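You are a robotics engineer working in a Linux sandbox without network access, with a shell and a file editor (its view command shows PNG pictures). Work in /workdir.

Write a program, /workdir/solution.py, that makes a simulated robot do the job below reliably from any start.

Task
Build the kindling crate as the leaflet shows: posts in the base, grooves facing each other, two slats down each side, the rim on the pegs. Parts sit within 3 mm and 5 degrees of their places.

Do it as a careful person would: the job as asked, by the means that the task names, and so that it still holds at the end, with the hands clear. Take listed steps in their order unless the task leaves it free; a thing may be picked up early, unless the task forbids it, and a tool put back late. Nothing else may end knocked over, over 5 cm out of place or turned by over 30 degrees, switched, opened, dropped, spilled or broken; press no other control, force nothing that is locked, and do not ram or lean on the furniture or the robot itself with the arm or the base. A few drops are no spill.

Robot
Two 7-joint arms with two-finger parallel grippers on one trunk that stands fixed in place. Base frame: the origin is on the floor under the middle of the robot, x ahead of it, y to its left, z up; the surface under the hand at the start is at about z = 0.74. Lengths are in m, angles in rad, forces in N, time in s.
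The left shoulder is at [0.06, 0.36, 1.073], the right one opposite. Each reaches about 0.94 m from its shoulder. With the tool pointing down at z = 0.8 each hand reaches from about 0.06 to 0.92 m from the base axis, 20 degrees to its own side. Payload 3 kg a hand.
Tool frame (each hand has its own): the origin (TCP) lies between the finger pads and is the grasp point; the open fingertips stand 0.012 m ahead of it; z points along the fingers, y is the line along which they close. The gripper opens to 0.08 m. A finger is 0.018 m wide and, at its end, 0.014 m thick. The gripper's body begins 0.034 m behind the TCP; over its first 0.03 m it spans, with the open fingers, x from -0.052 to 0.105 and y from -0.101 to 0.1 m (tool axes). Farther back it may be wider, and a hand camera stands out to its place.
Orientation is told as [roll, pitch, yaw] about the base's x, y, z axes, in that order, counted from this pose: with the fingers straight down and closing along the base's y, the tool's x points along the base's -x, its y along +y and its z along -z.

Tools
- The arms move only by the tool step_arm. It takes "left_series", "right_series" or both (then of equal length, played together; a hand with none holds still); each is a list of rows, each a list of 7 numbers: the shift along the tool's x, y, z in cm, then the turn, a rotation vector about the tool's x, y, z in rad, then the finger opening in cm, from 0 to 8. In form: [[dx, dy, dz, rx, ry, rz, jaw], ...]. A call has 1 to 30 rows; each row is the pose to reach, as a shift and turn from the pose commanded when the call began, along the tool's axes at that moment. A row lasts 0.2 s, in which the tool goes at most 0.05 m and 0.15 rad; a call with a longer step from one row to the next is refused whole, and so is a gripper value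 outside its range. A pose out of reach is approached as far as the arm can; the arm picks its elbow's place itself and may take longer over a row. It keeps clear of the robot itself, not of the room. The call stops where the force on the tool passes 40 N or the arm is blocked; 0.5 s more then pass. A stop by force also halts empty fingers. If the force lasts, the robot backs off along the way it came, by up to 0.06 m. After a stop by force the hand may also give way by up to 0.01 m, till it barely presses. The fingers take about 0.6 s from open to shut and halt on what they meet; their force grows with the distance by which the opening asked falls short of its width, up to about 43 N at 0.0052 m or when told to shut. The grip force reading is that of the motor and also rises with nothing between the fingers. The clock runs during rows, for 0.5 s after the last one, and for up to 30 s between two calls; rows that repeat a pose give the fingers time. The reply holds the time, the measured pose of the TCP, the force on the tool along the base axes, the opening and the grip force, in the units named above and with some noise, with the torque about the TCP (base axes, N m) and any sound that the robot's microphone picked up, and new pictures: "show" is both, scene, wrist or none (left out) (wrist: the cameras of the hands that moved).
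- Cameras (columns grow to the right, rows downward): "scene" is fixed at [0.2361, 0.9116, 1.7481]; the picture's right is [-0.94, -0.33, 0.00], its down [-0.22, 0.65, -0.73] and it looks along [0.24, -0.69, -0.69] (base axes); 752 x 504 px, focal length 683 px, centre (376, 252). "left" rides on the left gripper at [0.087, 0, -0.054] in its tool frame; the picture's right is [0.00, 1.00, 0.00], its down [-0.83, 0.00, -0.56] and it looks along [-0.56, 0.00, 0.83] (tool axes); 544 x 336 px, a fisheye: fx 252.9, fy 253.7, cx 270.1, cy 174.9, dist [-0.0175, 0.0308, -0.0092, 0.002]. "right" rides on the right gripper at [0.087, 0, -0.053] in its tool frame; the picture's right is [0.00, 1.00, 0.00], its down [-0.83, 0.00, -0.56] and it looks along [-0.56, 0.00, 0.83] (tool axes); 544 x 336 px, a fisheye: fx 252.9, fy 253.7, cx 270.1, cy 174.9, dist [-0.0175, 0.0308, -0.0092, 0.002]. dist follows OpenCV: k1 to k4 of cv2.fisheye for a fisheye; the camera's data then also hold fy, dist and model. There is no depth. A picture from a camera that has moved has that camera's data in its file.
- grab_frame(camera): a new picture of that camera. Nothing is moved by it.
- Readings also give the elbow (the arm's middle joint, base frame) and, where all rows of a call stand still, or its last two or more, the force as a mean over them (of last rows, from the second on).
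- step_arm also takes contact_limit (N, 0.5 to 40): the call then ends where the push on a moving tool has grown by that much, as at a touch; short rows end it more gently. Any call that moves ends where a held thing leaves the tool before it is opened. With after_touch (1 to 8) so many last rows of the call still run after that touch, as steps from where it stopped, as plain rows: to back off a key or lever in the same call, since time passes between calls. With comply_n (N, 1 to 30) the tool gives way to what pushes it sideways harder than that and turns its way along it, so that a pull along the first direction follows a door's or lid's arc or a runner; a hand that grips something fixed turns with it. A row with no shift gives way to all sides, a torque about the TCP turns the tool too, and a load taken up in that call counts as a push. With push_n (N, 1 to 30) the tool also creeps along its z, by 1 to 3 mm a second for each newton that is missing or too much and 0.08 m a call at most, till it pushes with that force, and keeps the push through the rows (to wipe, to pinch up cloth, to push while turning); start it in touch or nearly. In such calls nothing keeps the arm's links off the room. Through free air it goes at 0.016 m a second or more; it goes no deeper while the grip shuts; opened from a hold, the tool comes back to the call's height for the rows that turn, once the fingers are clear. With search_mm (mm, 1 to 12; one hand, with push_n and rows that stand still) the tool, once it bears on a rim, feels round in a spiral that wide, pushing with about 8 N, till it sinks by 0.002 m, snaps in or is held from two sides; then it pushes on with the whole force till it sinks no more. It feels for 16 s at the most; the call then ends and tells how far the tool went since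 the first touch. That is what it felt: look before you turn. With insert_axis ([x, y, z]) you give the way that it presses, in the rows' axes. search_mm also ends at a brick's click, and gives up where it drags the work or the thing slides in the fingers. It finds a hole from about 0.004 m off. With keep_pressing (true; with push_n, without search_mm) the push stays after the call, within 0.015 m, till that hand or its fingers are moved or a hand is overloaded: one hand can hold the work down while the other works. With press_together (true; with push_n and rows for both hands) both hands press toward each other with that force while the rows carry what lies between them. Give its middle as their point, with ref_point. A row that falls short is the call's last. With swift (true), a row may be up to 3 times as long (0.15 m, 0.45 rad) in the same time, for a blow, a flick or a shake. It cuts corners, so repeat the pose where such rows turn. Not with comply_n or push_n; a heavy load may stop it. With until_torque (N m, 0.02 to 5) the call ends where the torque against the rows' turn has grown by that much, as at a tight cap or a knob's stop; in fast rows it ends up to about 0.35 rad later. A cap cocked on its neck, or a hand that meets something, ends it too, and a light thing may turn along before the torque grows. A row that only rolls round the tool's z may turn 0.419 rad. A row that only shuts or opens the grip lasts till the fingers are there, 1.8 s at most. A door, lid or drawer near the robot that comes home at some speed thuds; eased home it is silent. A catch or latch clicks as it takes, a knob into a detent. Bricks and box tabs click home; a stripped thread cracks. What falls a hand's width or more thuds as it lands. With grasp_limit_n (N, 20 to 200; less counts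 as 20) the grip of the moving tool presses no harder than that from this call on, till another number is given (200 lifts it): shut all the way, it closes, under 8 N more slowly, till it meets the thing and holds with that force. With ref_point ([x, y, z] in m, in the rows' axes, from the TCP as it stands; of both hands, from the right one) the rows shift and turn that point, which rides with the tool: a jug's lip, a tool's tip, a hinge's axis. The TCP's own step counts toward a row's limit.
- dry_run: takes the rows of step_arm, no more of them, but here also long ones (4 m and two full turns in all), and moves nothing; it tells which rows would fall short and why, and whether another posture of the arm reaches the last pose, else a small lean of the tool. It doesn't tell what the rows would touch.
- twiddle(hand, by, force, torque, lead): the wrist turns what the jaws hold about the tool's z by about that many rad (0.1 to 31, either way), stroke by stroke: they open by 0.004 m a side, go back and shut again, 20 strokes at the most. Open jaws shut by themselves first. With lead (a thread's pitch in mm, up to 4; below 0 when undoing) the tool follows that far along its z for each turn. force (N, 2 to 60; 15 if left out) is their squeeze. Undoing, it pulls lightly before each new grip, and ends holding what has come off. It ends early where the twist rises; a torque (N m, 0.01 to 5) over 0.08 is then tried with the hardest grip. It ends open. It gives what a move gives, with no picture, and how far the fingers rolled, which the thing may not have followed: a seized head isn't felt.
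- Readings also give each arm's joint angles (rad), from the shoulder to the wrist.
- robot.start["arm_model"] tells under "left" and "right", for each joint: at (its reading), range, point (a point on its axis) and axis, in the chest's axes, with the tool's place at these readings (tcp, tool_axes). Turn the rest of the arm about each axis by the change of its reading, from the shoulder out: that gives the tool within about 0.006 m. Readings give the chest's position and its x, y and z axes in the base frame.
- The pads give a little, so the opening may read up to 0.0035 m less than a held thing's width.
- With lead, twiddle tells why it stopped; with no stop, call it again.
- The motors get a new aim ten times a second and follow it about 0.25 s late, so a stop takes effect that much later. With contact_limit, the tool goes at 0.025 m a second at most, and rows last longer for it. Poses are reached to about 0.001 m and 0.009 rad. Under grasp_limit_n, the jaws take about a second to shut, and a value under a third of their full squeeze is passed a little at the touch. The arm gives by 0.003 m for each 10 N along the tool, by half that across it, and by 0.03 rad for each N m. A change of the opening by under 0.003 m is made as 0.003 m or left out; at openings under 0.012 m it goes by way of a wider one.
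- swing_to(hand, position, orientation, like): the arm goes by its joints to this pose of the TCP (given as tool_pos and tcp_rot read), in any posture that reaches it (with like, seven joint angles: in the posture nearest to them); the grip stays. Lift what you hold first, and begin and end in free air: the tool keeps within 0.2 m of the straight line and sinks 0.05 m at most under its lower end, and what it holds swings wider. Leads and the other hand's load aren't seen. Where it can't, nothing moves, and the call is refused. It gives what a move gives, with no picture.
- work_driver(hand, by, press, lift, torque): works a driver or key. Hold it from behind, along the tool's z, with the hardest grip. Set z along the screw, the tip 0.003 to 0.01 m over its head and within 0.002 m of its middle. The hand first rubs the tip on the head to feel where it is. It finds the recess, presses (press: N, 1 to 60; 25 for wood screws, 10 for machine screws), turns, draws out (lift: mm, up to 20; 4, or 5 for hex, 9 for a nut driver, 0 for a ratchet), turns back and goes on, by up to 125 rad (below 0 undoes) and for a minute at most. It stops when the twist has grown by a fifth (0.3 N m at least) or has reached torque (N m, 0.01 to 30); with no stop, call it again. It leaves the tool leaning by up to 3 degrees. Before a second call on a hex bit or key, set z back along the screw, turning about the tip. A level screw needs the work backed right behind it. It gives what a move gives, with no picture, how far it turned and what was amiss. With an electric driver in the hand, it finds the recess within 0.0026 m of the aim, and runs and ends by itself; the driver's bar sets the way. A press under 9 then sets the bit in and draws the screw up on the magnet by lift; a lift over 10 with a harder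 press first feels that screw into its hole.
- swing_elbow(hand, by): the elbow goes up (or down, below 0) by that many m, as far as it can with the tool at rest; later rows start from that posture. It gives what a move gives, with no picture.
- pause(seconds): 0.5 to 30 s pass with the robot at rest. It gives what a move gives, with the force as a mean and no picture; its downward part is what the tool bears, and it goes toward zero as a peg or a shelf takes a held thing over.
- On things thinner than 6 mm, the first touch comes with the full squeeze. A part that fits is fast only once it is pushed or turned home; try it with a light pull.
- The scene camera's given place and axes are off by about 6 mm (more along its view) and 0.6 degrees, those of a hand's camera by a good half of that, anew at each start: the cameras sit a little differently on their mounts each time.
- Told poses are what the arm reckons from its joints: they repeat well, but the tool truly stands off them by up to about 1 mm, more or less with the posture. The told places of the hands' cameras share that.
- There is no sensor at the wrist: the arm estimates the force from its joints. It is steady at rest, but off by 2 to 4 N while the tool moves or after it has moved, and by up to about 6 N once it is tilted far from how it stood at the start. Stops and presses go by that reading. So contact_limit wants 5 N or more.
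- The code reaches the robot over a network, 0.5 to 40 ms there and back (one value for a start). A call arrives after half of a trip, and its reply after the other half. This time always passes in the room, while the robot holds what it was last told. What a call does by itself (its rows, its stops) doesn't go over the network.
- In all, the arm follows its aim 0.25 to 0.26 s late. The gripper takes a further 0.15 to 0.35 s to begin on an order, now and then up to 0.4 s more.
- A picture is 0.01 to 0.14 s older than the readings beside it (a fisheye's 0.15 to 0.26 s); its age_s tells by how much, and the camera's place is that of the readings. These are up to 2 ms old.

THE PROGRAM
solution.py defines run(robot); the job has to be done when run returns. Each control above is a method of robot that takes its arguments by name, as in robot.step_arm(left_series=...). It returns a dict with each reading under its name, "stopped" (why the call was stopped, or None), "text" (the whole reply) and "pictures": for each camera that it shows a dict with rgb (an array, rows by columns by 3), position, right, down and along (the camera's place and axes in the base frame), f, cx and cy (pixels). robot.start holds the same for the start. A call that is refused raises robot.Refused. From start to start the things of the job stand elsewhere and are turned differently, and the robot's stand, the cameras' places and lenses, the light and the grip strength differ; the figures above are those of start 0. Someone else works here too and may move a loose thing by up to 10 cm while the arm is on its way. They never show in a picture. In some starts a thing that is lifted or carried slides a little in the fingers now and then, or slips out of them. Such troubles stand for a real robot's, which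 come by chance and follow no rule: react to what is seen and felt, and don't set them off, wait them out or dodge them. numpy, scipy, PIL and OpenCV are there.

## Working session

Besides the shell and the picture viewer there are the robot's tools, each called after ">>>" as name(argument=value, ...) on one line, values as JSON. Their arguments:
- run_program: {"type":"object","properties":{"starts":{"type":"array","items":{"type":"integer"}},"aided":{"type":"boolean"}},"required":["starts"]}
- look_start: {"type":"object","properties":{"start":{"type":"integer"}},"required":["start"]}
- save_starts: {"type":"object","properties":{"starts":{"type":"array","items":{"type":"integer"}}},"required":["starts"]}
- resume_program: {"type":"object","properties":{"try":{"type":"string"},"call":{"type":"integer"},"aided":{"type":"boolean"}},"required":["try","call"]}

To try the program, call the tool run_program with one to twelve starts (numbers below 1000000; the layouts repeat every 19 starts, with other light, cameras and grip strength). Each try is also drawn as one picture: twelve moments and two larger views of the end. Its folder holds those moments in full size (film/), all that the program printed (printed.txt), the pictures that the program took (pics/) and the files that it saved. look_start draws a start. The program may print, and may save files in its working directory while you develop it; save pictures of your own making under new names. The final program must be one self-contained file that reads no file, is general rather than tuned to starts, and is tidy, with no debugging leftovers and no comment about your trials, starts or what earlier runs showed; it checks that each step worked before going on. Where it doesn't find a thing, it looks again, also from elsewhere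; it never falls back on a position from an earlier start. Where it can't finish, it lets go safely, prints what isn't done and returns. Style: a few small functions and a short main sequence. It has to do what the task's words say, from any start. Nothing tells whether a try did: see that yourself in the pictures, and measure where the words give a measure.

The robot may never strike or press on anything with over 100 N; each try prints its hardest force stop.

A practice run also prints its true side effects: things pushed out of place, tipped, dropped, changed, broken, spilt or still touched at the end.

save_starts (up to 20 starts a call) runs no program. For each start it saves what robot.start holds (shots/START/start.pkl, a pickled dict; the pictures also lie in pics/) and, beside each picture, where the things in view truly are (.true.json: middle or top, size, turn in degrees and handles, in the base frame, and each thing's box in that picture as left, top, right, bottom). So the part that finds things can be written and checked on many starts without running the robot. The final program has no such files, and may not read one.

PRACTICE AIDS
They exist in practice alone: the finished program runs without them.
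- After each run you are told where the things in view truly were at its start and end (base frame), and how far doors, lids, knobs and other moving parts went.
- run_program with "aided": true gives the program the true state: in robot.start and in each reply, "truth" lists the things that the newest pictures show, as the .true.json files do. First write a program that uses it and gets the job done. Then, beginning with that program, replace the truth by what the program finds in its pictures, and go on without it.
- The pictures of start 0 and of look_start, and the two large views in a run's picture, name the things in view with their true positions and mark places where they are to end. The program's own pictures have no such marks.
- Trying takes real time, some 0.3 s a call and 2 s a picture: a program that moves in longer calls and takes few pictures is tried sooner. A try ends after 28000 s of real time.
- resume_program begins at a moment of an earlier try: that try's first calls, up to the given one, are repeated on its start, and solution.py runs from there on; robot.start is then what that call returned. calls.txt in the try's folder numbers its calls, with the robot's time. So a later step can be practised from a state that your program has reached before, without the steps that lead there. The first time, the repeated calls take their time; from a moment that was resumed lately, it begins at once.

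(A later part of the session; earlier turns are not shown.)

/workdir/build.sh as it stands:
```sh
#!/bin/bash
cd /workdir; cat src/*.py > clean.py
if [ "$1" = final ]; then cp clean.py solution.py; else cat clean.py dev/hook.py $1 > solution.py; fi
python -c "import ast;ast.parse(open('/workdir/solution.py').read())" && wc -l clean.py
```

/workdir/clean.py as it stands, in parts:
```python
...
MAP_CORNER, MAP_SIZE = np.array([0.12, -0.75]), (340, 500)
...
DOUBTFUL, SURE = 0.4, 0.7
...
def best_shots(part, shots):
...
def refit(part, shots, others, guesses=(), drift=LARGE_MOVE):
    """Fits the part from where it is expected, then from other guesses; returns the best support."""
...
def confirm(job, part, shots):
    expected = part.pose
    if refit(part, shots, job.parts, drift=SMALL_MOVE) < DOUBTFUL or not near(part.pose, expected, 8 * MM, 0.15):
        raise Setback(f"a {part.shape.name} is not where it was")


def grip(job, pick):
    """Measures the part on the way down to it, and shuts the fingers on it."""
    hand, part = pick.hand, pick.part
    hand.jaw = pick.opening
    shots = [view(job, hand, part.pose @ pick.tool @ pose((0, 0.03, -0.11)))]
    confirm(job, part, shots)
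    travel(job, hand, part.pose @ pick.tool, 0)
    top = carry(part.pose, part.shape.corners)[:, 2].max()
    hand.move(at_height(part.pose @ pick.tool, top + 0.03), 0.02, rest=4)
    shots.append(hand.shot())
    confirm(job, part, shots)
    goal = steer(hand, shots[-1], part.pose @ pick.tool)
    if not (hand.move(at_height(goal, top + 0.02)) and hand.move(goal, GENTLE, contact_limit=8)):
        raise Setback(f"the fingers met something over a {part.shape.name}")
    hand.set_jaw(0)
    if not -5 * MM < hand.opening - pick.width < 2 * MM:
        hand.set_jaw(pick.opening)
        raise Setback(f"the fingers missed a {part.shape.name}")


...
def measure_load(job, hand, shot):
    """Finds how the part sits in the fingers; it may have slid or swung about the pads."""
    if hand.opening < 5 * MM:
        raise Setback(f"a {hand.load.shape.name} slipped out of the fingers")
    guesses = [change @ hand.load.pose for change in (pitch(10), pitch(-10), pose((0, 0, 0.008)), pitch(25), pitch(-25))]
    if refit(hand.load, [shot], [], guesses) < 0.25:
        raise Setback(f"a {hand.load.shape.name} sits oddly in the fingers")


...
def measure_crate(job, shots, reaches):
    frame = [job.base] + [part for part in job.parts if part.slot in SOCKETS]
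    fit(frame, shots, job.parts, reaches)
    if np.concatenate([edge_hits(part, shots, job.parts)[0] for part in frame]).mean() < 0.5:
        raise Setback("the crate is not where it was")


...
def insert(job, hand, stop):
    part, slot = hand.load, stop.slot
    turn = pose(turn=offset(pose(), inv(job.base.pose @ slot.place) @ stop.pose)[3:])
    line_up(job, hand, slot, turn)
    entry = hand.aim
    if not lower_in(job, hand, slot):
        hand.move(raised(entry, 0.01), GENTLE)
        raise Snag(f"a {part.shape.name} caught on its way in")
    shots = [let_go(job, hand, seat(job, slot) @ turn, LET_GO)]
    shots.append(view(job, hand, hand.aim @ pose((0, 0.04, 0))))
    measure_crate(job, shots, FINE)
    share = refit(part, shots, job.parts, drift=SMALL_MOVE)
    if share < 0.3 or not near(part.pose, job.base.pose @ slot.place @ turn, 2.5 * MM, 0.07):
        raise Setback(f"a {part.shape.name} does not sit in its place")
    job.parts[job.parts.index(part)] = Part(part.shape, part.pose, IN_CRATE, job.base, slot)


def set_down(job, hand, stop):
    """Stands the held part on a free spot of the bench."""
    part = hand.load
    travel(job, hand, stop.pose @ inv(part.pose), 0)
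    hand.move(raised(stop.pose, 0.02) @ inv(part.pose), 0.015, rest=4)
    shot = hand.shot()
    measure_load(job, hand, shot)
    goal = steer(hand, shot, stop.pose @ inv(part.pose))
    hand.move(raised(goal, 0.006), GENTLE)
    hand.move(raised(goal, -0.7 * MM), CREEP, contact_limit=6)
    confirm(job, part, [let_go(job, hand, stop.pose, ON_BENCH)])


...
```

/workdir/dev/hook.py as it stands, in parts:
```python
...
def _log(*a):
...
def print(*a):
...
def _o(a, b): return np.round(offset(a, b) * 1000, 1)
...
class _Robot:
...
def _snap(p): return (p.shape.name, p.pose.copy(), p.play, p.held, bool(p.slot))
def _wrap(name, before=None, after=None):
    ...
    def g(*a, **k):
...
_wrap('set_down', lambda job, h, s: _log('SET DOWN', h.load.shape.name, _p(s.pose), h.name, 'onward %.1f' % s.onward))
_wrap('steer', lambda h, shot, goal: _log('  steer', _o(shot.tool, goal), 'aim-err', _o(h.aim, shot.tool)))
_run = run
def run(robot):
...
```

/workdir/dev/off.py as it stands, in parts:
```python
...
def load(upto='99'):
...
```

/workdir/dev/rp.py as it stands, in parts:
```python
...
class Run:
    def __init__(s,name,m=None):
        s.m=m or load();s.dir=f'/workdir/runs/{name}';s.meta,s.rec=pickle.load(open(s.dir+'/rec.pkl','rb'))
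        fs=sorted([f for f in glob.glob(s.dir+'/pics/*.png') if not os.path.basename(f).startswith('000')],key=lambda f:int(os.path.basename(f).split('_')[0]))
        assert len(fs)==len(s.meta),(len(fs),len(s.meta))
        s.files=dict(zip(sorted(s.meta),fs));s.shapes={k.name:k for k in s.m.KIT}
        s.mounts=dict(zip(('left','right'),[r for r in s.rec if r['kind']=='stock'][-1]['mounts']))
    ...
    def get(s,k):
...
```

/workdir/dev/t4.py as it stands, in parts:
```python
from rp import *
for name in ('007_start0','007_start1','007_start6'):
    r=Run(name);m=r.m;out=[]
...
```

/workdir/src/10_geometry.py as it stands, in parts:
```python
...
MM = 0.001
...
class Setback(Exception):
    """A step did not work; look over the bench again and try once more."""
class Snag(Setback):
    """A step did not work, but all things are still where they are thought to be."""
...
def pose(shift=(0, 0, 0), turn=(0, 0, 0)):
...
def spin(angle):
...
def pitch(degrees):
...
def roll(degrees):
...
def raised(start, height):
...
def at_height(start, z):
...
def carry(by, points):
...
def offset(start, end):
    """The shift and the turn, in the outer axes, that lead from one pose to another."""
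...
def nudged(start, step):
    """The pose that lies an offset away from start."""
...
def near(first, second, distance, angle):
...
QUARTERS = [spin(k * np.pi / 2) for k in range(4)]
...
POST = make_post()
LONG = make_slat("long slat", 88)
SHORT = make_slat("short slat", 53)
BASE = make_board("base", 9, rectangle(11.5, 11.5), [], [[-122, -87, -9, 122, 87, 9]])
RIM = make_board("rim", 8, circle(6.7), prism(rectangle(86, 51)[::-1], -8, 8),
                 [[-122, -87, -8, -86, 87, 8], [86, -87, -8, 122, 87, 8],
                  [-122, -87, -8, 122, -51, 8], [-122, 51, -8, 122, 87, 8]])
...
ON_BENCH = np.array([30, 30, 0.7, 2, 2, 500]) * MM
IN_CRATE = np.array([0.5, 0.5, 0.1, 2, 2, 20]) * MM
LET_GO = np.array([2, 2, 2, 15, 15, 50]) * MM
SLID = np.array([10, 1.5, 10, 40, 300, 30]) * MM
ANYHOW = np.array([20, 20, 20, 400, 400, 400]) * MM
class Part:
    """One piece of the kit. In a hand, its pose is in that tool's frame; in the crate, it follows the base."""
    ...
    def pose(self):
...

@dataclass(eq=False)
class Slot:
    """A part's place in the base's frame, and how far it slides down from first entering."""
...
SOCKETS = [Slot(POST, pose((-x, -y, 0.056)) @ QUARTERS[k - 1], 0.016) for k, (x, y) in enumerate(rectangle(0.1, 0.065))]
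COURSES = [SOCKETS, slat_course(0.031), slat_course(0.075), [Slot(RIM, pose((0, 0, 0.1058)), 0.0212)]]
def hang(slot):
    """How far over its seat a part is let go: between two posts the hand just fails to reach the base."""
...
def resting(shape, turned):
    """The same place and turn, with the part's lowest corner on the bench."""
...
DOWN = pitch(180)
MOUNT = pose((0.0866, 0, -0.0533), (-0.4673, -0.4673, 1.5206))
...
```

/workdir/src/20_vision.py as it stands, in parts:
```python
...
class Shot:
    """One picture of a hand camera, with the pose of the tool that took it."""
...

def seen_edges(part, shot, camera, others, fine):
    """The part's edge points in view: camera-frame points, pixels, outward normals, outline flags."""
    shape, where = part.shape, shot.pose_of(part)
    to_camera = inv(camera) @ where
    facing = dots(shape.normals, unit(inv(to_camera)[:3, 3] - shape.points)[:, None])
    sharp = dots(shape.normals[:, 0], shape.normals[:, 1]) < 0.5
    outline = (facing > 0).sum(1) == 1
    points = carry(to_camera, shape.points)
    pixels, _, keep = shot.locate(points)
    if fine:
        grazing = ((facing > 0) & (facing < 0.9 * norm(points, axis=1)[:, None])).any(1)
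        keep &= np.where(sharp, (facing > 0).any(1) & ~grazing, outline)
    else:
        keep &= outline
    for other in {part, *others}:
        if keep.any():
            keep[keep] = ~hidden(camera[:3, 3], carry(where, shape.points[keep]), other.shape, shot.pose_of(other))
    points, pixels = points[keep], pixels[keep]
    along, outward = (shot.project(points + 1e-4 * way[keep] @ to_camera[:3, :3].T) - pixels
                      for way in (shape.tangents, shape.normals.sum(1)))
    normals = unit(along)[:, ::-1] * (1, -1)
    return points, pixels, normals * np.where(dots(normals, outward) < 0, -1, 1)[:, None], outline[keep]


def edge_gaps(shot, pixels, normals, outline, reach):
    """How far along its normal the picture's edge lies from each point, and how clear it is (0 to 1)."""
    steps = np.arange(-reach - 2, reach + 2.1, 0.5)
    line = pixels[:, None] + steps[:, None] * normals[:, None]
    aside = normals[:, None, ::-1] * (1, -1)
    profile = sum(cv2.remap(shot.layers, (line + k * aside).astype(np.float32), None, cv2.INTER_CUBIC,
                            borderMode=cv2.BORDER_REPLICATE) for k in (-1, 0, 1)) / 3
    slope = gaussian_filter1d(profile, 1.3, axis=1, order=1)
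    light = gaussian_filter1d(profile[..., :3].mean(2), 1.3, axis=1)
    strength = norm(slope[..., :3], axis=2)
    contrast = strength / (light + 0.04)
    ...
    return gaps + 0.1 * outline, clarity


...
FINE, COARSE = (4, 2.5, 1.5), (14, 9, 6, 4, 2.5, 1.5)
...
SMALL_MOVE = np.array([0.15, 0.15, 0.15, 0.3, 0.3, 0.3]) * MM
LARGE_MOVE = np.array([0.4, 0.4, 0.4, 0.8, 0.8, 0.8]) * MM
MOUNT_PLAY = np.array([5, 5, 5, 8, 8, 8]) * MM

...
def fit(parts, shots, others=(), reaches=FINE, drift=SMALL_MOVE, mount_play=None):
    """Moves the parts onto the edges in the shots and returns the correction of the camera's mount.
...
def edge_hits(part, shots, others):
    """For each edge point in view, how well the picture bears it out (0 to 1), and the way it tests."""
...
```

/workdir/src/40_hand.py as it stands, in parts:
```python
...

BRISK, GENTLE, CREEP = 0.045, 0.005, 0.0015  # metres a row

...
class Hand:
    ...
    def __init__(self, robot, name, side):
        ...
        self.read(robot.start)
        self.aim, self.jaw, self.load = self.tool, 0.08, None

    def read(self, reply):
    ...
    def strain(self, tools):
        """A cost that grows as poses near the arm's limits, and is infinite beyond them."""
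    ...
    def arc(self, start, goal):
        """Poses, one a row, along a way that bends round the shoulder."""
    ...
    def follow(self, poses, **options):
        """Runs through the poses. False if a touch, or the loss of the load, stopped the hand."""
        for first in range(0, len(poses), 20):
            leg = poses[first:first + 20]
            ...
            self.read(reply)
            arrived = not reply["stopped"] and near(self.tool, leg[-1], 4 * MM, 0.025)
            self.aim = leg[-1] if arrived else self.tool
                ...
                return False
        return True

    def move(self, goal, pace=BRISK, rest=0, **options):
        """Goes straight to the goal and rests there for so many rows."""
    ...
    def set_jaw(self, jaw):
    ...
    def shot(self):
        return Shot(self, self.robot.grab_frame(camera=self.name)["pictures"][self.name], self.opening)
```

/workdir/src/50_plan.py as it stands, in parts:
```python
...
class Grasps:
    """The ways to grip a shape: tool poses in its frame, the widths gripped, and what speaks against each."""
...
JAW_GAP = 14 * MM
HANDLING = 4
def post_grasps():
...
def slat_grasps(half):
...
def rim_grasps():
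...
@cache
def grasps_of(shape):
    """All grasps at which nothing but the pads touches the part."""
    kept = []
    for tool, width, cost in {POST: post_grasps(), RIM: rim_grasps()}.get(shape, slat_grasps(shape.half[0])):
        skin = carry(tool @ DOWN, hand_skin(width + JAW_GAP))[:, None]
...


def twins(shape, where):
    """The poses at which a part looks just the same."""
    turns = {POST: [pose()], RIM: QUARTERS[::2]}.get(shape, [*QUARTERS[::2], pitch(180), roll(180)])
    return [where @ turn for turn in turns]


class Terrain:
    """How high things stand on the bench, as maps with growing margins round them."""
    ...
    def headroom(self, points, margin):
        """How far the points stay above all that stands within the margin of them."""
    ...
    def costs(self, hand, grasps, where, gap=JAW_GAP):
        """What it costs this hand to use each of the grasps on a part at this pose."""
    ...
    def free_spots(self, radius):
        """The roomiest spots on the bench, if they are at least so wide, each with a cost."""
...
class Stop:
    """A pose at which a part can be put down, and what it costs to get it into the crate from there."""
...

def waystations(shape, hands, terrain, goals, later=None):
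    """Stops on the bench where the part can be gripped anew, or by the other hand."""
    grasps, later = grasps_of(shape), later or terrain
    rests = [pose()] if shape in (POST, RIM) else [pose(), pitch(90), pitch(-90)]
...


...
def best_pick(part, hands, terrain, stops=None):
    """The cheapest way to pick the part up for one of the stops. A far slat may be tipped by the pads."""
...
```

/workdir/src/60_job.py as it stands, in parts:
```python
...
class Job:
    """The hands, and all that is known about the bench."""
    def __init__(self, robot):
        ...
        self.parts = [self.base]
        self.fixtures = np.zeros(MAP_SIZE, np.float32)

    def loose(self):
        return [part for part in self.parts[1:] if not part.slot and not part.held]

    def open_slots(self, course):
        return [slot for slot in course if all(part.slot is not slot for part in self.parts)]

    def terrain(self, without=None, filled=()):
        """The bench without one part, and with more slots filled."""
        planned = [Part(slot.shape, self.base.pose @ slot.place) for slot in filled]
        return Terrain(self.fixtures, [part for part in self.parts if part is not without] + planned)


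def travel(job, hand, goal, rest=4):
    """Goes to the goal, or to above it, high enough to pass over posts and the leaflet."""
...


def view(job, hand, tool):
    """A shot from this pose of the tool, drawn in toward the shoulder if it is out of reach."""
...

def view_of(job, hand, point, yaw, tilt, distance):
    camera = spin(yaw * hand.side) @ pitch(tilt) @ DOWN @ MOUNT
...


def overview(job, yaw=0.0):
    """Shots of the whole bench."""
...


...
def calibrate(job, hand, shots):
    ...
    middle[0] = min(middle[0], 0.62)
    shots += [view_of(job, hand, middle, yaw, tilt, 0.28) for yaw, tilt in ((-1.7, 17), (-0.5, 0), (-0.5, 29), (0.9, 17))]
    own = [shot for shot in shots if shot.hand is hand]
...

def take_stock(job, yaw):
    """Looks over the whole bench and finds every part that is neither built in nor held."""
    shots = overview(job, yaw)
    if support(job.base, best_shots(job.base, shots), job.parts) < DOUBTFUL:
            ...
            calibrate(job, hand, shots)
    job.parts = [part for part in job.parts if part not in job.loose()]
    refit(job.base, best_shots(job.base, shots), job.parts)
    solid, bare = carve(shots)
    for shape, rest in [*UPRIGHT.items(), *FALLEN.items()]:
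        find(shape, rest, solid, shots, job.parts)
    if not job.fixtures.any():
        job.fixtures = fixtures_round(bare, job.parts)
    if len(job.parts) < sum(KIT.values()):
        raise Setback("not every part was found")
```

```bash
cd /workdir && cat > src/70_work.py <<'E'
# ---------------------------------------------------------------- picking up

def confirm(job, part, shots):
    expected = part.pose
    if refit(part, shots, job.parts, drift=SMALL_MOVE) < DOUBTFUL or not near(part.pose, expected, 8 * MM, 0.15):
        raise Setback(f"a {part.shape.name} is not where it was")


def grip(job, pick):
    """Measures the part on the way down to it, and shuts the fingers on it."""
    hand, part = pick.hand, pick.part
    hand.jaw = pick.opening
    shots = [view(job, hand, part.pose @ pick.tool @ pose((0, 0.05, -0.11)))]
    confirm(job, part, shots)
    travel(job, hand, part.pose @ pick.tool, 0)
    top = carry(part.pose, part.shape.corners)[:, 2].max()
    hand.move(at_height(part.pose @ pick.tool, top + 0.03), STEADY, rest=4)
    shots.append(hand.shot())
    confirm(job, part, shots)
    hand.move(at_height(part.pose @ pick.tool, top + 0.02))
    if not hand.move(part.pose @ pick.tool, GENTLE, contact_limit=TOUCH):
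        raise Setback(f"the fingers met something over a {part.shape.name}")
    hand.set_jaw(0)
    if not -5 * MM < hand.opening - pick.width < 2 * MM:
        hand.set_jaw(pick.opening)
        raise Setback(f"the fingers missed a {part.shape.name}")


def pick_up(job, pick):
    """Grips the part, notes how it sits in the fingers, and lifts it."""
    grip(job, pick)
    hand, part = pick.hand, pick.part
    hand.load, hand.load_shot = part, hand.shot()
    stood = inv(hand.load_shot.tool) @ part.pose
    along_pads = offset(inv(pick.tool), stood) * (1, 0, 1, 0, 1, 0)
    part.held, part.pose, part.play = True, nudged(pick.gripped, along_pads), IN_FINGERS[part.shape]
    share = refit(part, [hand.load_shot], [])
    hand.move(raised(hand.aim, 0.03), 0.01)
    if share < DOUBTFUL or not near(part.pose, stood, 2 * MM, 0.05):
        inspect_load(job, hand)


def has_slid(hand, shot):
    """Whether the edges that cross the held part have moved in the picture since it was measured."""
    _, pixels, normals, outline = seen_edges(hand.load, shot, shot.camera, [], True)
    (before, clarity), (now, _) = (edge_gaps(s, pixels, normals, outline, 5) for s in (hand.load_shot, shot))
    return np.average(abs(now - before) > 1.3, weights=clarity * (abs(normals[:, 1]) > 0.7) + 1e-6) > 0.35


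def inspect_load(job, hand):
    """Shows the held part to the other hand's camera, to find how it has slid or swung on the pads."""
    other, part = job.hands[hand is job.hands[0]], hand.load
    hand.load_shot = view(job, hand, pose((0.5, 0.08 * hand.side, 0.97)) @ pitch(10) @ DOWN)
    lookout = facing(hand.aim[:3, 3] - (0, 0, 0.03), hand.side * np.pi / 2, -28, 0.34)
    other.jaw = 0.08
    other.follow(other.arc(other.aim, lookout) + [lookout] * 4)
    side = other.shot()
    side.tool = hand.load_shot.tool
    part.play = SLID
    refit(part, [side], [], [pitch(swing) @ part.pose for swing in (12, -12, 25, -25, 40, -40, 60, -60, 80, -80)])
    fit([part], [side, hand.load_shot], (), COARSE, OTHER_HAND)
    part.play = IN_FINGERS[part.shape]


def check_load(job, hand, shot):
    if hand.opening < EMPTY:
        raise Setback(f"a {hand.load.shape.name} slipped out of the fingers")
    if has_slid(hand, shot):
        inspect_load(job, hand)
        raise Snag(f"a {hand.load.shape.name} slid in the fingers")
    fit([hand.load], [shot])


# ---------------------------------------------------------------- putting down

# The corner that leads a part into its slot (mm), and how far the part pitches and rolls toward it (degrees).
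LEADS = {POST: ((10.5, 10.5, -63), 12, 12), LONG: ((88, 6, -22), 1.8, 25), SHORT: ((53, 6, -22), 3, 25),
         RIM: ((0, 0, 0), 0, 0)}
# That corner's way from over the opening (mm), with the shares of the pitch and the roll that are left.
ENTRY = np.array([[-2, -2.5, 8, 1, 1], [-2, -2.5, -2, 1, 1], [2.2, -2.5, -2, 1, 1], [2.2, -2.5, -2, 0, 1],
                  [0, 1.2, -2, 0, 1], [0, 2, -2, 0, 0], [0, 0, -2, 0, 0], [0, 0, -8, 0, 0]])


def way_in(slot, sides):
    """Poses in the slot's frame: one corner dips in and finds two walls, and the part is righted along them."""
    corner, full_pitch, full_roll = LEADS[slot.shape]
    corner = np.multiply(corner, (*sides, 1)) * MM
    steps = np.concatenate([np.linspace(*leg, 7) for leg in pairwise(ENTRY)])
    return np.array([pose(corner + np.r_[np.sign(corner[:2]) * (x, y), z] * MM + (0, 0, slot.depth))
                     @ pitch(sides[0] * full_pitch * pitched) @ roll(-sides[1] * full_roll * rolled) @ pose(-corner)
                     for x, y, z, pitched, rolled in steps])


def holding_cost(terrain, hand, where):
    """What it costs to bring the held part to this pose."""
    grasp = Grasps(inv(hand.load.pose)[None], np.round([hand.opening], 3), np.zeros(1))
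    return terrain.costs(hand, grasp, where)[0]


def measure_crate(job, shots):
    posts = [part for part in job.parts if part.slot in SOCKETS]
    for post in posts:
        post.local = post.slot.place
    fit([job.base, *posts], shots, job.parts, COARSE[2:])
    if np.concatenate([edge_hits(part, shots, job.parts)[0] for part in [job.base, *posts]]).mean() < 0.5:
        raise Setback("the crate is not where it was")


def lower_in(hand, way, home):
    """Feels the part along its way in and slides it home; False if it catches."""
    if not hand.follow(way + way[-1:] * 3, contact_limit=TOUCH) or has_slid(hand, hand.shot()):
        return False
    if hand.move(raised(home, 0.005), GENTLE, contact_limit=TOUCH):
        hand.move(home, CREEP, contact_limit=TOUCH)
    return hand.tool[2, 3] < home[2, 3] + 2.5 * MM


def let_go(job, hand, where, play):
    """Opens the fingers and lifts them off the part; returns shots of it from two sides."""
    part = hand.load
    hand.set_jaw(hand.opening + JAW_GAP)
    hand.load, part.held, part.pose, part.play = None, False, where, play
    hand.move(raised(hand.aim, 0.03), 0.01)
    over = hand.aim
    return [view(job, hand, over @ pose((0, aside, -0.06))) for aside in (0.06, -0.06)]


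def insert(job, hand, stop):
    """Puts the held part into its slot, and checks that it sits there."""
    part, slot, terrain = hand.load, stop.slot, job.terrain()
    turn = pose(turn=offset(pose(), inv(job.seat(slot)) @ stop.pose)[3:])
    way = min((way_in(slot, sides) @ turn for sides in product((1, -1), (1, -1))),
              key=lambda way: holding_cost(terrain, hand, job.seat(slot) @ way[7]))
    shots = [view(job, hand, raised(job.seat(slot) @ turn, slot.depth + 0.04) @ inv(part.pose))]
    check_load(job, hand, shots[-1])
    measure_crate(job, shots)
    travel(job, hand, job.seat(slot) @ way[0] @ inv(part.pose), 0)
    hand.move(job.seat(slot) @ way[0] @ inv(part.pose), STEADY, rest=4)
    shots.append(hand.shot())
    check_load(job, hand, shots[-1])
    measure_crate(job, shots)
    home = raised(job.seat(slot), hang(slot)) @ turn @ inv(part.pose)
    if not lower_in(hand, list(job.seat(slot) @ way @ inv(part.pose)), home):
        hand.move(at_height(hand.aim, home[2, 3] + slot.depth + 0.02), GENTLE)
        raise Snag(f"a {part.shape.name} caught on its way in")
    shots = let_go(job, hand, job.seat(slot) @ turn, LET_GO)
    measure_crate(job, shots)
    part.pose = job.seat(slot) @ turn
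    if refit(part, shots, job.parts) < DOUBTFUL or not near(part.pose, job.seat(slot) @ turn, 2.5 * MM, 0.07):
        raise Setback(f"a {part.shape.name} does not sit in its place")
    job.parts[job.parts.index(part)] = Part(part.shape, part.pose, IN_CRATE, job.base, slot)


def set_down(job, hand, stop):
    """Stands the held part on a free spot of the bench."""
    part = hand.load
    travel(job, hand, stop.pose @ inv(part.pose), 0)
    hand.move(raised(stop.pose, 0.03) @ inv(part.pose), STEADY, rest=4)
    check_load(job, hand, hand.shot())
    if hand.move(raised(stop.pose, 0.006) @ inv(part.pose), GENTLE, contact_limit=TOUCH):
        hand.move(raised(stop.pose, -0.7 * MM) @ inv(part.pose), CREEP, contact_limit=TOUCH)
    confirm(job, part, let_go(job, hand, stop.pose, ON_BENCH))


E
cat > src/80_main.py <<'E'
# ---------------------------------------------------------------- the order of work

PATIENCE = 14


def site_cost(job, where):
    """How hard the hardest slat's place is to reach with the base at this pose."""
    tools = [np.array(twins(RIM, raised(where @ slot.place, 0.02))) @ DOWN for slot in COURSES[1]]
    return max(min(hand.strain(both).min() for hand in job.hands) for both in tools)


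def draw_base_in(job):
    """If the hands cannot reach all round the base, slides it a little nearer."""
    terrain, base = job.terrain(job.base), job.base
    shifts = [pose((-far * np.cos(angle), far * np.sin(angle), 0))
              for far, angle in product((0.042, 0.03), np.radians([0, 20, -20, 40, -40]))]
    for goal in (shift @ base.pose for shift in shifts):
        clear = terrain.headroom(carry(raised(goal, 2 * MM), BASE.points), 3).min() > 0
        if clear and site_cost(job, goal) < site_cost(job, base.pose) - 0.6:
            pick = best_pick(base, job.hands, terrain, [Stop(goal)])
            if np.isfinite(pick.cost):
                grip(job, pick)
                pick.hand.move(goal @ pick.tool, GENTLE, contact_limit=2 * TOUCH)
                pick.hand.set_jaw(pick.opening)
                base.pose = goal
                return confirm(job, base, [view(job, pick.hand, facing(goal[:3, 3], 0, 15, 0.3))])


def goals_for(job, shape):
    """The next open places in the crate for a part of this shape."""
    slots = next(filter(None, ([slot for slot in job.open_slots(course) if slot.shape is shape] for course in COURSES)))
    return [Stop(where, 0, slot) for slot in slots for where in twins(shape, raised(job.seat(slot), hang(slot)))]


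def detours_for(job, part):
    return waystations(part.shape, job.hands, goals_for(job, part.shape), job.terrain(part), job.terrain(part, True))


def shut_in(job, part):
    """Whether the crate's walls, once built, would leave no room to grip the part."""
    walls = Terrain(job.fixtures, [job.base, *job.walls()])
    return part.shape is not POST and not np.isfinite(best_pick(part, job.hands, walls).cost)


def choose_pick(job, slots):
    """First any part that would be shut in; else the one that is the easiest to bring to one of the slots."""
    def cheapest(parts, stops_for):
        picks = [best_pick(part, job.hands, job.terrain(part), stops_for(part)) for part in parts]
        return min([Pick(np.inf), *picks], key=lambda pick: pick.cost)

    rescue = cheapest([part for part in job.loose() if shut_in(job, part)], lambda part: detours_for(job, part))
    if np.isfinite(rescue.cost):
        return rescue
    due = [part for part in job.loose() if any(slot.shape is part.shape for slot in slots)]
    pick = cheapest(due, lambda part: goals_for(job, part.shape))
    if pick.cost > 2.5 * HANDLING:
        pick = min(pick, cheapest(due, lambda part: detours_for(job, part)), key=lambda pick: pick.cost)
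    if not np.isfinite(pick.cost):
        raise Setback("no part that is needed can be gripped")
    return pick


def deliver(job, hand, slots):
    """Puts the held part into one of the slots or, if it must wait or be gripped anew, on the bench."""
    terrain = job.terrain()

    def cost(stop):
        return holding_cost(terrain, hand, stop.pose) + stop.onward

    stops = [goal for goal in goals_for(job, hand.load.shape) if goal.slot in slots]
    if all(cost(stop) > HANDLING for stop in stops):
        stops += detours_for(job, hand.load) + laybys(hand.load, terrain)
    stop = min(stops, key=cost)
    if not np.isfinite(cost(stop)):
        raise Setback(f"there is no room to put a {hand.load.shape.name} down")
    (insert if stop.slot else set_down)(job, hand, stop)


def work_on(job, slots):
    """Moves one part toward the slots."""
    if not job.holder():
        if len(job.open_slots(SOCKETS)) == 4:
            draw_base_in(job)
        pick_up(job, choose_pick(job, slots))
    deliver(job, job.holder(), slots)


def forget_lost_load(job):
    hand = job.holder()
    if hand:
        hand.read(hand.robot.pause(seconds=1.5))
        if hand.opening < EMPTY:
            job.parts.remove(hand.load)
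            hand.load = None


def fill_one(job, course):
    """Works until one more slot of the course is filled; False if that keeps failing."""
    slots = job.open_slots(course)
    for _ in range(PATIENCE):
        try:
            if job.stale:
                take_stock(job)
            work_on(job, slots)
        except Setback as setback:
            print(f"Trying again: {setback}.")
            job.stale |= not isinstance(setback, Snag)
            forget_lost_load(job)
        if job.open_slots(course) != slots:
            return True
    return False


def run(robot):
    job = Job(robot)
    all(fill_one(job, course) for course in COURSES for _ in course)
    for hand in job.hands:
        travel(job, hand, hand.home, 0)
E
python - <<'E'
def sub(p,*pairs):
    p='/workdir/'+p;s=open(p).read()
    for a,b in zip(pairs[::2],pairs[1::2]):
        assert a in s,(p,a);s=s.replace(a,b)
    open(p,'w').write(s)
open('/workdir/dev/ed.py','w').write('''def sub(p,*pairs):
    p='/workdir/'+p;s=open(p).read()
    for a,b in zip(pairs[::2],pairs[1::2]):
        if isinstance(a,tuple):
            i=s.index(a[0]);j=s.index(a[1],i) if a[1] else len(s);s=s[:i]+b+s[j:]
        else:
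            assert a in s,(p,a);s=s.replace(a,b)
    open(p,'w').write(s)
''')
import sys;sys.path.insert(0,'/workdir/dev');from ed import sub
sub('src/10_geometry.py',
'[], [[-122, -87, -9, 122, 87, 9]])','''[],
                  [[-122, -53.5, -9, 122, 53.5, 9], [-88.5, -87, -9, 88.5, 87, 9],
                   [-122, -87, -9, -111.5, 87, 9], [111.5, -87, -9, 122, 87, 9],
                   [-122, -87, -9, 122, -76.5, 9], [-122, 76.5, -9, 122, 87, 9]])''',
'SLID = np.array([10, 1.5, 10, 40, 300, 30]) * MM','''EDGE_ON = np.array([1.5, 0.7, 0.05, 0.5, 0.5, 8]) * MM
IN_FINGERS = {POST: np.array([0.7, 0.7, 0.7, 3, 3, 5]) * MM, RIM: np.array([1, 1, 0.5, 15, 5, 8]) * MM,
              LONG: EDGE_ON, SHORT: EDGE_ON}
SLID = np.array([15, 0.2, 15, 2, 300, 3]) * MM''')
sub('src/20_vision.py','MOUNT_PLAY =','OTHER_HAND = np.array([0.8, 0.8, 0.8, 1.5, 1.5, 1.5]) * MM\nMOUNT_PLAY =','facing','toward')
sub('src/40_hand.py','BRISK, GENTLE, CREEP = 0.045, 0.005, 0.0015  # metres a row','BRISK, STEADY, GENTLE, CREEP = 0.045, 0.02, 0.005, 0.0015  # metres a row\nTOUCH = 11  # newtons\nEMPTY = 5 * MM',
'self.aim, self.jaw, self.load = self.tool, 0.08, None','self.aim, self.jaw = self.tool, 0.08\n        self.load = self.load_shot = None',
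('        """Runs through the poses.','        for first'),'        """Runs through the poses. False if it was to stop at a touch, and did."""\n',
('            arrived = not','        return True'),'''            if reply["stopped"] and "contact_limit" in options:
                self.aim = min([self.aim, *leg], key=lambda goal: norm((goal - self.tool) * (1, 1, 1, 30))).copy()
                self.aim[:3, 3] = self.tool[:3, 3]
                return False
            if reply["stopped"] or not near(self.tool, leg[-1], 5 * MM, 0.04):
                self.aim = self.tool
                self.out_of_reach += [] if reply["stopped"] else leg[-1:]
                raise Setback(f"the {self.name} hand did not get where it was sent")
            self.aim = leg[-1]
''',
('        return Shot(self',None),'''        """Takes a picture, and trims the aim by where the camera tells that the tool really is."""
        shot = Shot(self, self.robot.grab_frame(camera=self.name)["pictures"][self.name], self.opening)
        self.aim = nudged(self.aim, offset(self.aim, shot.tool) * np.repeat([0.6, 0.2], 3))
        return shot


''')
sub('src/50_plan.py',
'@cache\ndef grasps_of','''def base_grasps():
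    """Pinches of the thin wall between a socket and the edge."""
    for side, quarter in product((1, -1), QUARTERS):
        x, y = (0.1, 0.0835) if abs(quarter[0, 0]) > 0.5 else (0.1185, 0.065)
        yield pose((x, y * side, 0.011)) @ quarter, 0.0105, 0


@cache
def grasps_of''',
'    for tool, width, cost in {POST: post_grasps(), RIM: rim_grasps()}.get(shape, slat_grasps(shape.half[0])):','    listed = {POST: post_grasps(), RIM: rim_grasps(), BASE: base_grasps()}\n    for tool, width, cost in listed.get(shape, slat_grasps(shape.half[0])):',
'{POST: [pose()], RIM: QUARTERS[::2]}.get(shape, [*QUARTERS[::2], pitch(180), roll(180)])','[pose()] if shape is POST else QUARTERS[::2] + [pitch(180), roll(180)] * (shape in (LONG, SHORT))',
'def waystations(shape, hands, terrain, goals, later=None):','def waystations(shape, hands, goals, terrain, later):',
'grasps, later = grasps_of(shape), later or terrain','grasps = grasps_of(shape)',
'@dataclass(eq=False)\nclass Pick','''def laybys(part, terrain):
    """Stops at which a held part is put down just as it hangs in the fingers."""
    return [Stop(resting(part.shape, pose((*spot, 0)) @ quarter @ DOWN @ part.pose), cost + 10 * HANDLING)
            for (spot, cost), quarter in product(terrain.free_spots(norm(part.shape.half)), QUARTERS)]


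@dataclass(eq=False)
class Pick''')
sub('src/60_job.py',
('        self.fixtures = np.zeros','    def loose'),'''        self.fixtures = np.zeros(MAP_SIZE, np.float32)
        self.stale = True
        self.outlooks = cycle((0, -1.2, 0.9))

    def holder(self):
        return next((hand for hand in self.hands if hand.load), None)

    def seat(self, slot):
        return self.base.pose @ slot.place

''',
('    def terrain(','def travel'),'''    def walls(self):
        return [Part(slot.shape, self.seat(slot)) for course in COURSES[:3] for slot in course]

    def terrain(self, without=None, built=False):
        """The bench without one part; as it is, or as if the crate's walls were built."""
        return Terrain(self.fixtures, [part for part in self.parts if part is not without] + self.walls() * built)


''',
('def view_of','def overview'),'''def facing(point, yaw, tilt, distance):
    """The tool's pose at which its camera looks at the point."""
    camera = spin(yaw) @ pitch(tilt) @ DOWN @ MOUNT
    camera[:3, 3] = point - distance * camera[:3, 2]
    return camera @ inv(MOUNT)


''',
'def overview(job, yaw=0.0)','def overview(job, yaw)',
'[view_of(job, hand, middle, yaw, tilt, 0.28) for yaw','[view(job, hand, facing(middle, yaw * hand.side, tilt, 0.28))\n              for yaw',
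'def take_stock(job, yaw)','def take_stock(job)','shots = overview(job, yaw)','shots = overview(job, next(job.outlooks))',
('    job.parts = [part for','    solid, bare'),'''    refit(job.base, best_shots(job.base, shots), job.parts)
    for part in job.loose():
        if refit(part, best_shots(part, shots), job.parts) < SURE:
            job.parts.remove(part)
''',
'''        raise Setback("not every part was found")
''','''        raise Setback("not every part was found")
    job.stale = False
''')
sub('dev/hook.py',("_wrap('steer'","_run = run"),'''def _ha(c, r, hand, shot):
    _, px, nm, ol = seen_edges(hand.load, shot, shot.camera, [], True)
    (a, cl), (b, _) = (edge_gaps(s, px, nm, ol, 5) for s in (hand.load_shot, shot)); k = (abs(nm[:, 1]) > .7) & (cl > .5)
    _REC.append(dict(kind='slid', n=_S['n'], part=_snap(hand.load), out=hand.load.pose, shots=[(s.id, s.hand.mount) for s in (hand.load_shot, shot)], others=[]))
    _log('  slid#%d' % (len(_REC) - 1), r, [hand.load_shot.id, shot.id], k.sum(), np.percentile(abs(b - a)[k], [30, 65, 90]) if k.any() else '')
_wrap('has_slid', None, _ha)
_wrap('inspect_load', lambda job, h: h.load.pose, lambda c, r, job, h: _log('  INSPECT', _o(c, h.load.pose)))
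PATIENCE = 6
''')
E
cd dev; cat > t5.py <<'E'
from rp import *
for name,ks in (('007_start6',None),('007_start0',None),('007_start1',None)):
    r=Run(name);m=r.m
    src=open('../src/20_vision.py').read();a=src.index('def seen_edges');exec(src[a:src.index('def edge_gaps')].replace('< 0.5\n','< 0.85\n'),m.__dict__)
    for k,x in enumerate(r.rec):
        if x['kind']=='refit' and x['part'][3] and x['part'][0]=='long slat' and r.rec[k-1]['kind']=='refit' and not r.rec[k-1]['part'][3]:
            p,shots,_=r.get(k);p.play=m.EDGE_ON;p.pose=m.pose((0,0,-.0008))@p.pose;m.fit([p],shots);s=shots[0]
            for i in range(s.id,s.id+5):
                s=r.shot(i);_,px,n,o=m.seen_edges(p,s,s.camera,[],True);g,c=m.edge_gaps(s,px,n,o,5);q=abs(n[:,1])>.7
                print(i,g[q].round(1),c[q].round(1))
E
python t5.py | head -24
```

```text
79 [ 0.8 -0.4 -0.4 -0.3 -0.5 -0.5 -0.4 -0.4] [1. 1. 1. 1. 1. 1. 1. 1.]
80 [-0.4 -0.4 -0.3 -0.2 -0.4 -0.3 -0.3 -0.4] [1. 1. 1. 1. 1. 1. 1. 1.]
81 [-0.4 -0.3 -0.3 -0.3 -0.3 -0.4 -0.3 -0.4] [1. 1. 1. 1. 1. 1. 1. 1.]
82 [-0.4 -0.4 -0.3 -0.3 -0.3 -0.4 -0.6 -0.4] [1. 1. 1. 1. 1. 1. 1. 1.]
83 [-0.5 -0.4 -0.4 -0.2 -0.3 -0.3 -0.7 -0.4] [1. 1. 1. 1. 1. 1. 1. 1.]
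99 [ 0.   0.1  0.3  0.2 -0.1 -0.1 -0.2 -0.3] [1. 1. 1. 1. 1. 1. 1. 1.]
100 [ 0.   0.1  0.2  0.2 -0.  -0.1 -0.1 -0.1] [1. 1. 1. 1. 1. 1. 1. 1.]
101 [ 0.1  0.2  0.2  0.2 -0.  -0.1 -0.1 -0.1] [1. 1. 1. 1. 1. 1. 1. 1.]
102 [ 0.1  0.1  0.1  0.1 -0.1 -0.  -0.  -0.2] [1. 1. 1. 1. 1. 1. 1. 1.]
103 [ 0.1  0.1  0.2  0.1 -0.1 -0.  -0.1 -0.2] [1. 1. 1. 1. 1. 1. 1. 1.]
114 [ 0.3  0.8 -0.4  1.6 -0.6 -0.3 -0.3 -0.1] [1.  1.  0.  0.3 1.  1.  1.  1. ]
115 [ 0.3  0.1  0.2 -0.  -0.4 -0.2 -0.2 -0.1] [1.  0.8 0.7 0.7 1.  1.  1.  1. ]
116 [ 0.4 -1.4  0.2  0.2  0.3  0.4  0.6  0.7] [1.  0.6 0.1 1.  1.  1.  1.  1. ]
117 [ 0.3 -1.3 -1.5  0.4  0.5 -0.8 -0.1  0. ] [1.  0.4 0.6 0.5 1.  1.  1.  1. ]
118 [ 0.3  0.3 -1.4 -0.1 -1.4 -0.4 -0.2 -0. ] [0.4 0.5 0.5 0.3 1.  1.  1.  1. ]
138 [0.3 0.4 0.3 0.3 0.2 0.3 0.4 0.3] [1. 1. 1. 1. 1. 1. 1. 1.]
139 [ 0.   3.   3.   3.1 -0.3 -0.3 -0.2 -0.1] [0.6 1.  1.  0.7 1.  1.  1.  1. ]
140 [ 0.4  2.9  3.   0.  -0.2 -0.1 -0.1 -0.1] [1.  1.  1.  0.7 1.  1.  1.  1. ]
141 [ 0.5  2.8  0.1  0.2 -0.7 -0.2 -0.   0. ] [1.  1.  0.8 0.7 1.  1.  1.  1. ]
142 [ 2.6  2.8  0.2 -2.5  0.9 -0.9 -0.8 -0.1] [1.  1.  0.1 0.2 1.  1.  1.  1. ]
79 [ 0.1  0.   0.  -0.  -0.6 -0.6 -0.6 -0.6] [1. 1. 1. 1. 1. 1. 1. 1.]
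80 [ 0.1  0.   0.  -0.   1.7 -0.6 -0.7 -0.8] [1. 1. 1. 1. 1. 1. 1. 1.]
81 [ 0.1 -0.   0.  -0.   1.8  1.8  1.9  2.1] [1. 1. 1. 1. 1. 1. 1. 1.]
82 [ 0.1 -0.  -0.  -0.1 -0.6 -0.7 -0.7 -0.6] [1. 1. 1. 1. 1. 1. 1. 1.]
```

```bash
cd /workdir/dev && python - <<'E'
from ed import sub
sub('src/20_vision.py','shape.normals[:, 1]) < 0.5','shape.normals[:, 1]) < 0.85')
sub('src/70_work.py',('    (before, clarity), (now','def inspect_load'),'''    before, clarity = edge_gaps(hand.load_shot, pixels, normals, outline, 2.5)
    now, clarity_now = edge_gaps(shot, pixels + before[:, None] * normals, normals, outline, 1.5)
    gone = np.average((abs(now) > 1.2) | (clarity_now < 0.2), weights=clarity * (abs(normals[:, 1]) > 0.7) + 1e-6)
    return gone > (0.6 if hand.load.play is EDGE_ON else 0.25)


''')
E
cd ..; ./build.sh
```

```text
1278 clean.py
```

>>> run_program(starts=[0,6,8,3], aided=true)

```text
start 0: the program crashed; ended at 0 s after 0 calls; force stops 0; side effects: none; picture: runs/010_start0/film.png
truly, at the start (base frame, m): crate base middle [0.518, -0.1, 0.749], turned 4.0 degrees; grooved post middle [0.578, 0.062, 0.803], turned 63.0 degrees; grooved post middle [0.508, 0.271, 0.803], turned -61.0 degrees; grooved post middle [0.507, 0.102, 0.803], turned -118.0 degrees; grooved post middle [0.393, 0.377, 0.803], turned 55.0 degrees; long slat middle [0.374, -0.399, 0.762], turned 70.0 degrees; long slat middle [0.766, -0.315, 0.762], turned -147.0 degrees; long slat middle [0.74, -0.006, 0.762], turned 91.0 degrees; long slat middle [0.594, -0.304, 0.762], turned -98.0 degrees; short slat middle [0.413, -0.243, 0.762], turned -21.0 degrees; short slat middle [0.776, -0.193, 0.762], turned 84.0 degrees; short slat middle [0.486, -0.324, 0.762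], turned -146.0 degrees; short slat middle [0.618, -0.476, 0.762], turned -54.0 degrees; crate rim middle [0.699, 0.269, 0.748], turned -143.0 degrees
truly, at the end (base frame, m): crate base middle [0.518, -0.1, 0.749], turned 4.0 degrees; grooved post middle [0.578, 0.062, 0.803], turned 63.0 degrees; grooved post middle [0.508, 0.271, 0.803], turned -61.0 degrees; grooved post middle [0.507, 0.102, 0.803], turned -118.0 degrees; grooved post middle [0.393, 0.377, 0.803], turned 55.0 degrees; long slat middle [0.374, -0.399, 0.762], turned 70.0 degrees; long slat middle [0.766, -0.315, 0.762], turned -147.0 degrees; long slat middle [0.74, -0.006, 0.762], turned 91.0 degrees; long slat middle [0.594, -0.304, 0.762], turned -98.0 degrees; short slat middle [0.413, -0.243, 0.762], turned -21.0 degrees; short slat middle [0.776, -0.193, 0.762], turned 84.0 degrees; short slat middle [0.486, -0.324, 0.762], turned -146.0 degrees; short slat middle [0.618, -0.476, 0.762], turned -54.0 degrees; crate rim middle [0.699, 0.269, 0.748], turned -143.0 degrees
[0] Traceback (most recent call last):
  File "solution.py", line 1361, in run
    try: _run(_Robot(robot))
         ~~~~^^^^^^^^^^^^^^^
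  File "solution.py", line 1275, in run
    job = Job(robot)
  File "solution.py", line 887, in __init__
    self.outlooks = cycle((0, -1.2, 0.9))
                    ^^^^^
NameError: name 'cycle' is not defined. Did you mean: 'cache'?

Traceback (most recent call last):
  File "solution.py", line 1364, in run
    _b.print('calls', _S['n'], 'pics', _S['pics'], 'real %.0f cpu %.0f' % (_time.time() - t0, _time.process_time() - c0), 'seated', sum(bool(p.slot) for p in _S['job'].parts))
                                                                                                                                                              ~~^^^^^^^
KeyError: 'job'

start 6: the program crashed; ended at 0 s after 0 calls; force stops 0; side effects: none; picture: runs/010_start6/film.png
truly, at the start (base frame, m): crate base middle [0.561, -0.05, 0.749], turned -90.0 degrees; grooved post middle [0.502, 0.294, 0.803], turned 26.0 degrees; grooved post middle [0.387, 0.115, 0.803], turned 165.0 degrees; grooved post middle [0.349, 0.389, 0.803], turned -62.0 degrees; grooved post middle [0.431, 0.285, 0.803], turned -74.0 degrees; long slat middle [0.496, -0.322, 0.762], turned -68.0 degrees; long slat middle [0.406, -0.317, 0.762], turned -76.0 degrees; long slat middle [0.378, -0.096, 0.762], turned 101.0 degrees; long slat middle [0.588, -0.468, 0.762], turned -71.0 degrees; short slat middle [0.767, -0.072, 0.762], turned 1.0 degrees; short slat middle [0.723, -0.03, 0.762], turned 4.0 degrees; short slat middle [0.659, -0.273, 0.762], turned -80.0 degrees; short slat middle [0.818, -0.333, 0.762], turned -163.0 degrees; crate rim middle [0.681, 0.305, 0.748], turned -119.0 degrees
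truly, at the end (base frame, m): crate base middle [0.561, -0.05, 0.749], turned -90.0 degrees; grooved post middle [0.502, 0.294, 0.803], turned 26.0 degrees; grooved post middle [0.387, 0.115, 0.803], turned 165.0 degrees; grooved post middle [0.349, 0.389, 0.803], turned -62.0 degrees; grooved post middle [0.431, 0.285, 0.803], turned -74.0 degrees; long slat middle [0.496, -0.322, 0.762], turned -68.0 degrees; long slat middle [0.406, -0.317, 0.762], turned -76.0 degrees; long slat middle [0.378, -0.096, 0.762], turned 101.0 degrees; long slat middle [0.588, -0.468, 0.762], turned -71.0 degrees; short slat middle [0.767, -0.072, 0.762], turned 1.0 degrees; short slat middle [0.723, -0.03, 0.762], turned 4.0 degrees; short slat middle [0.659, -0.273, 0.762], turned -80.0 degrees; short slat middle [0.818, -0.333, 0.762], turned -163.0 degrees; crate rim middle [0.681, 0.305, 0.748], turned -119.0 degrees
[0] Traceback (most recent call last):
  File "solution.py", line 1361, in run
    try: _run(_Robot(robot))
         ~~~~^^^^^^^^^^^^^^^
  File "solution.py", line 1275, in run
    job = Job(robot)
  File "solution.py", line 887, in __init__
    self.outlooks = cycle((0, -1.2, 0.9))
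                    ^^^^^
NameError: name 'cycle' is not defined. Did you mean: 'cache'?

Traceback (most recent call last):
  File "solution.py", line 1364, in run
    _b.print('calls', _S['n'], 'pics', _S['pics'], 'real %.0f cpu %.0f' % (_time.time() - t0, _time.process_time() - c0), 'seated', sum(bool(p.slot) for p in _S['job'].parts))
                                                                                                                                                              ~~^^^^^^^
KeyError: 'job'

start 8: the program crashed; ended at 0 s after 0 calls; force stops 0; side effects: none; picture: runs/010_start8/film.png
truly, at the start (base frame, m): crate base middle [0.73, 0.106, 0.749], turned 178.0 degrees; grooved post middle [0.428, 0.488, 0.803], turned 116.0 degrees; grooved post middle [0.531, 0.265, 0.803], turned 165.0 degrees; grooved post middle [0.619, 0.253, 0.803], turned 125.0 degrees; grooved post middle [0.452, 0.28, 0.803], turned -117.0 degrees; long slat middle [0.59, -0.157, 0.762], turned 89.0 degrees; long slat middle [0.55, -0.197, 0.762], turned -83.0 degrees; long slat middle [0.689, -0.092, 0.762], turned -98.0 degrees; long slat middle [0.828, -0.229, 0.762], turned -174.0 degrees; short slat middle [0.468, 0.008, 0.762], turned 180.0 degrees; short slat middle [0.774, -0.073, 0.762], turned 87.0 degrees; short slat middle [0.913, 0.144, 0.762], turned -99.0 degrees; short slat middle [0.864, -0.167, 0.762], turned 11.0 degrees; crate rim middle [0.799, 0.382, 0.748], turned 65.0 degrees
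truly, at the end (base frame, m): crate base middle [0.73, 0.106, 0.749], turned 178.0 degrees; grooved post middle [0.428, 0.488, 0.803], turned 116.0 degrees; grooved post middle [0.531, 0.265, 0.803], turned 165.0 degrees; grooved post middle [0.619, 0.253, 0.803], turned 125.0 degrees; grooved post middle [0.452, 0.28, 0.803], turned -117.0 degrees; long slat middle [0.59, -0.157, 0.762], turned 89.0 degrees; long slat middle [0.55, -0.197, 0.762], turned -83.0 degrees; long slat middle [0.689, -0.092, 0.762], turned -98.0 degrees; long slat middle [0.828, -0.229, 0.762], turned -174.0 degrees; short slat middle [0.468, 0.008, 0.762], turned 180.0 degrees; short slat middle [0.774, -0.073, 0.762], turned 87.0 degrees; short slat middle [0.913, 0.144, 0.762], turned -99.0 degrees; short slat middle [0.864, -0.167, 0.762], turned 11.0 degrees; crate rim middle [0.799, 0.382, 0.748], turned 65.0 degrees
[0] Traceback (most recent call last):
  File "solution.py", line 1361, in run
    try: _run(_Robot(robot))
         ~~~~^^^^^^^^^^^^^^^
  File "solution.py", line 1275, in run
    job = Job(robot)
  File "solution.py", line 887, in __init__
    self.outlooks = cycle((0, -1.2, 0.9))
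                    ^^^^^
NameError: name 'cycle' is not defined. Did you mean: 'cache'?

Traceback (most recent call last):
  File "solution.py", line 1364, in run
    _b.print('calls', _S['n'], 'pics', _S['pics'], 'real %.0f cpu %.0f' % (_time.time() - t0, _time.process_time() - c0), 'seated', sum(bool(p.slot) for p in _S['job'].parts))
                                                                                                                                                              ~~^^^^^^^
KeyError: 'job'

start 3: the program crashed; ended at 0 s after 0 calls; force stops 0; side effects: none; picture: runs/010_start3/film.png
truly, at the start (base frame, m): crate base middle [0.65, -0.059, 0.749], turned 148.0 degrees; grooved post middle [0.455, 0.101, 0.803], turned 75.0 degrees; grooved post middle [0.401, -0.068, 0.803], turned 85.0 degrees; grooved post middle [0.434, 0.368, 0.803], turned 81.0 degrees; grooved post middle [0.358, 0.223, 0.803], turned 93.0 degrees; long slat middle [0.323, -0.159, 0.762], turned -91.0 degrees; long slat middle [0.537, -0.358, 0.762], turned -111.0 degrees; long slat middle [0.459, -0.2, 0.762], turned 88.0 degrees; long slat middle [0.611, -0.42, 0.762], turned 93.0 degrees; short slat middle [0.918, -0.307, 0.762], turned 17.0 degrees; short slat middle [0.687, -0.285, 0.762], turned -94.0 degrees; short slat middle [0.785, -0.297, 0.762], turned -6.0 degrees; short slat middle [0.843, -0.411, 0.762], turned -71.0 degrees; crate rim middle [0.672, 0.248, 0.748], turned -88.0 degrees; leaflet middle [0.969, -0.05, 0.873], turned -90.0 degrees
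truly, at the end (base frame, m): crate base middle [0.65, -0.059, 0.749], turned 148.0 degrees; grooved post middle [0.455, 0.101, 0.803], turned 75.0 degrees; grooved post middle [0.401, -0.068, 0.803], turned 85.0 degrees; grooved post middle [0.434, 0.368, 0.803], turned 81.0 degrees; grooved post middle [0.358, 0.223, 0.803], turned 93.0 degrees; long slat middle [0.323, -0.159, 0.762], turned -91.0 degrees; long slat middle [0.537, -0.358, 0.762], turned -111.0 degrees; long slat middle [0.459, -0.2, 0.762], turned 88.0 degrees; long slat middle [0.611, -0.42, 0.762], turned 93.0 degrees; short slat middle [0.918, -0.307, 0.762], turned 17.0 degrees; short slat middle [0.687, -0.285, 0.762], turned -94.0 degrees; short slat middle [0.785, -0.297, 0.762], turned -6.0 degrees; short slat middle [0.843, -0.411, 0.762], turned -71.0 degrees; crate rim middle [0.672, 0.248, 0.748], turned -88.0 degrees; leaflet middle [0.969, -0.05, 0.873], turned -90.0 degrees
[0] Traceback (most recent call last):
  File "solution.py", line 1361, in run
    try: _run(_Robot(robot))
         ~~~~^^^^^^^^^^^^^^^
  File "solution.py", line 1275, in run
    job = Job(robot)
  File "solution.py", line 887, in __init__
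    self.outlooks = cycle((0, -1.2, 0.9))
                    ^^^^^
NameError: name 'cycle' is not defined. Did you mean: 'cache'?

Traceback (most recent call last):
  File "solution.py", line 1364, in run
    _b.print('calls', _S['n'], 'pics', _S['pics'], 'real %.0f cpu %.0f' % (_time.time() - t0, _time.process_time() - c0), 'seated', sum(bool(p.slot) for p in _S['job'].parts))
                                                                                                                                                              ~~^^^^^^^
KeyError: 'job'
```

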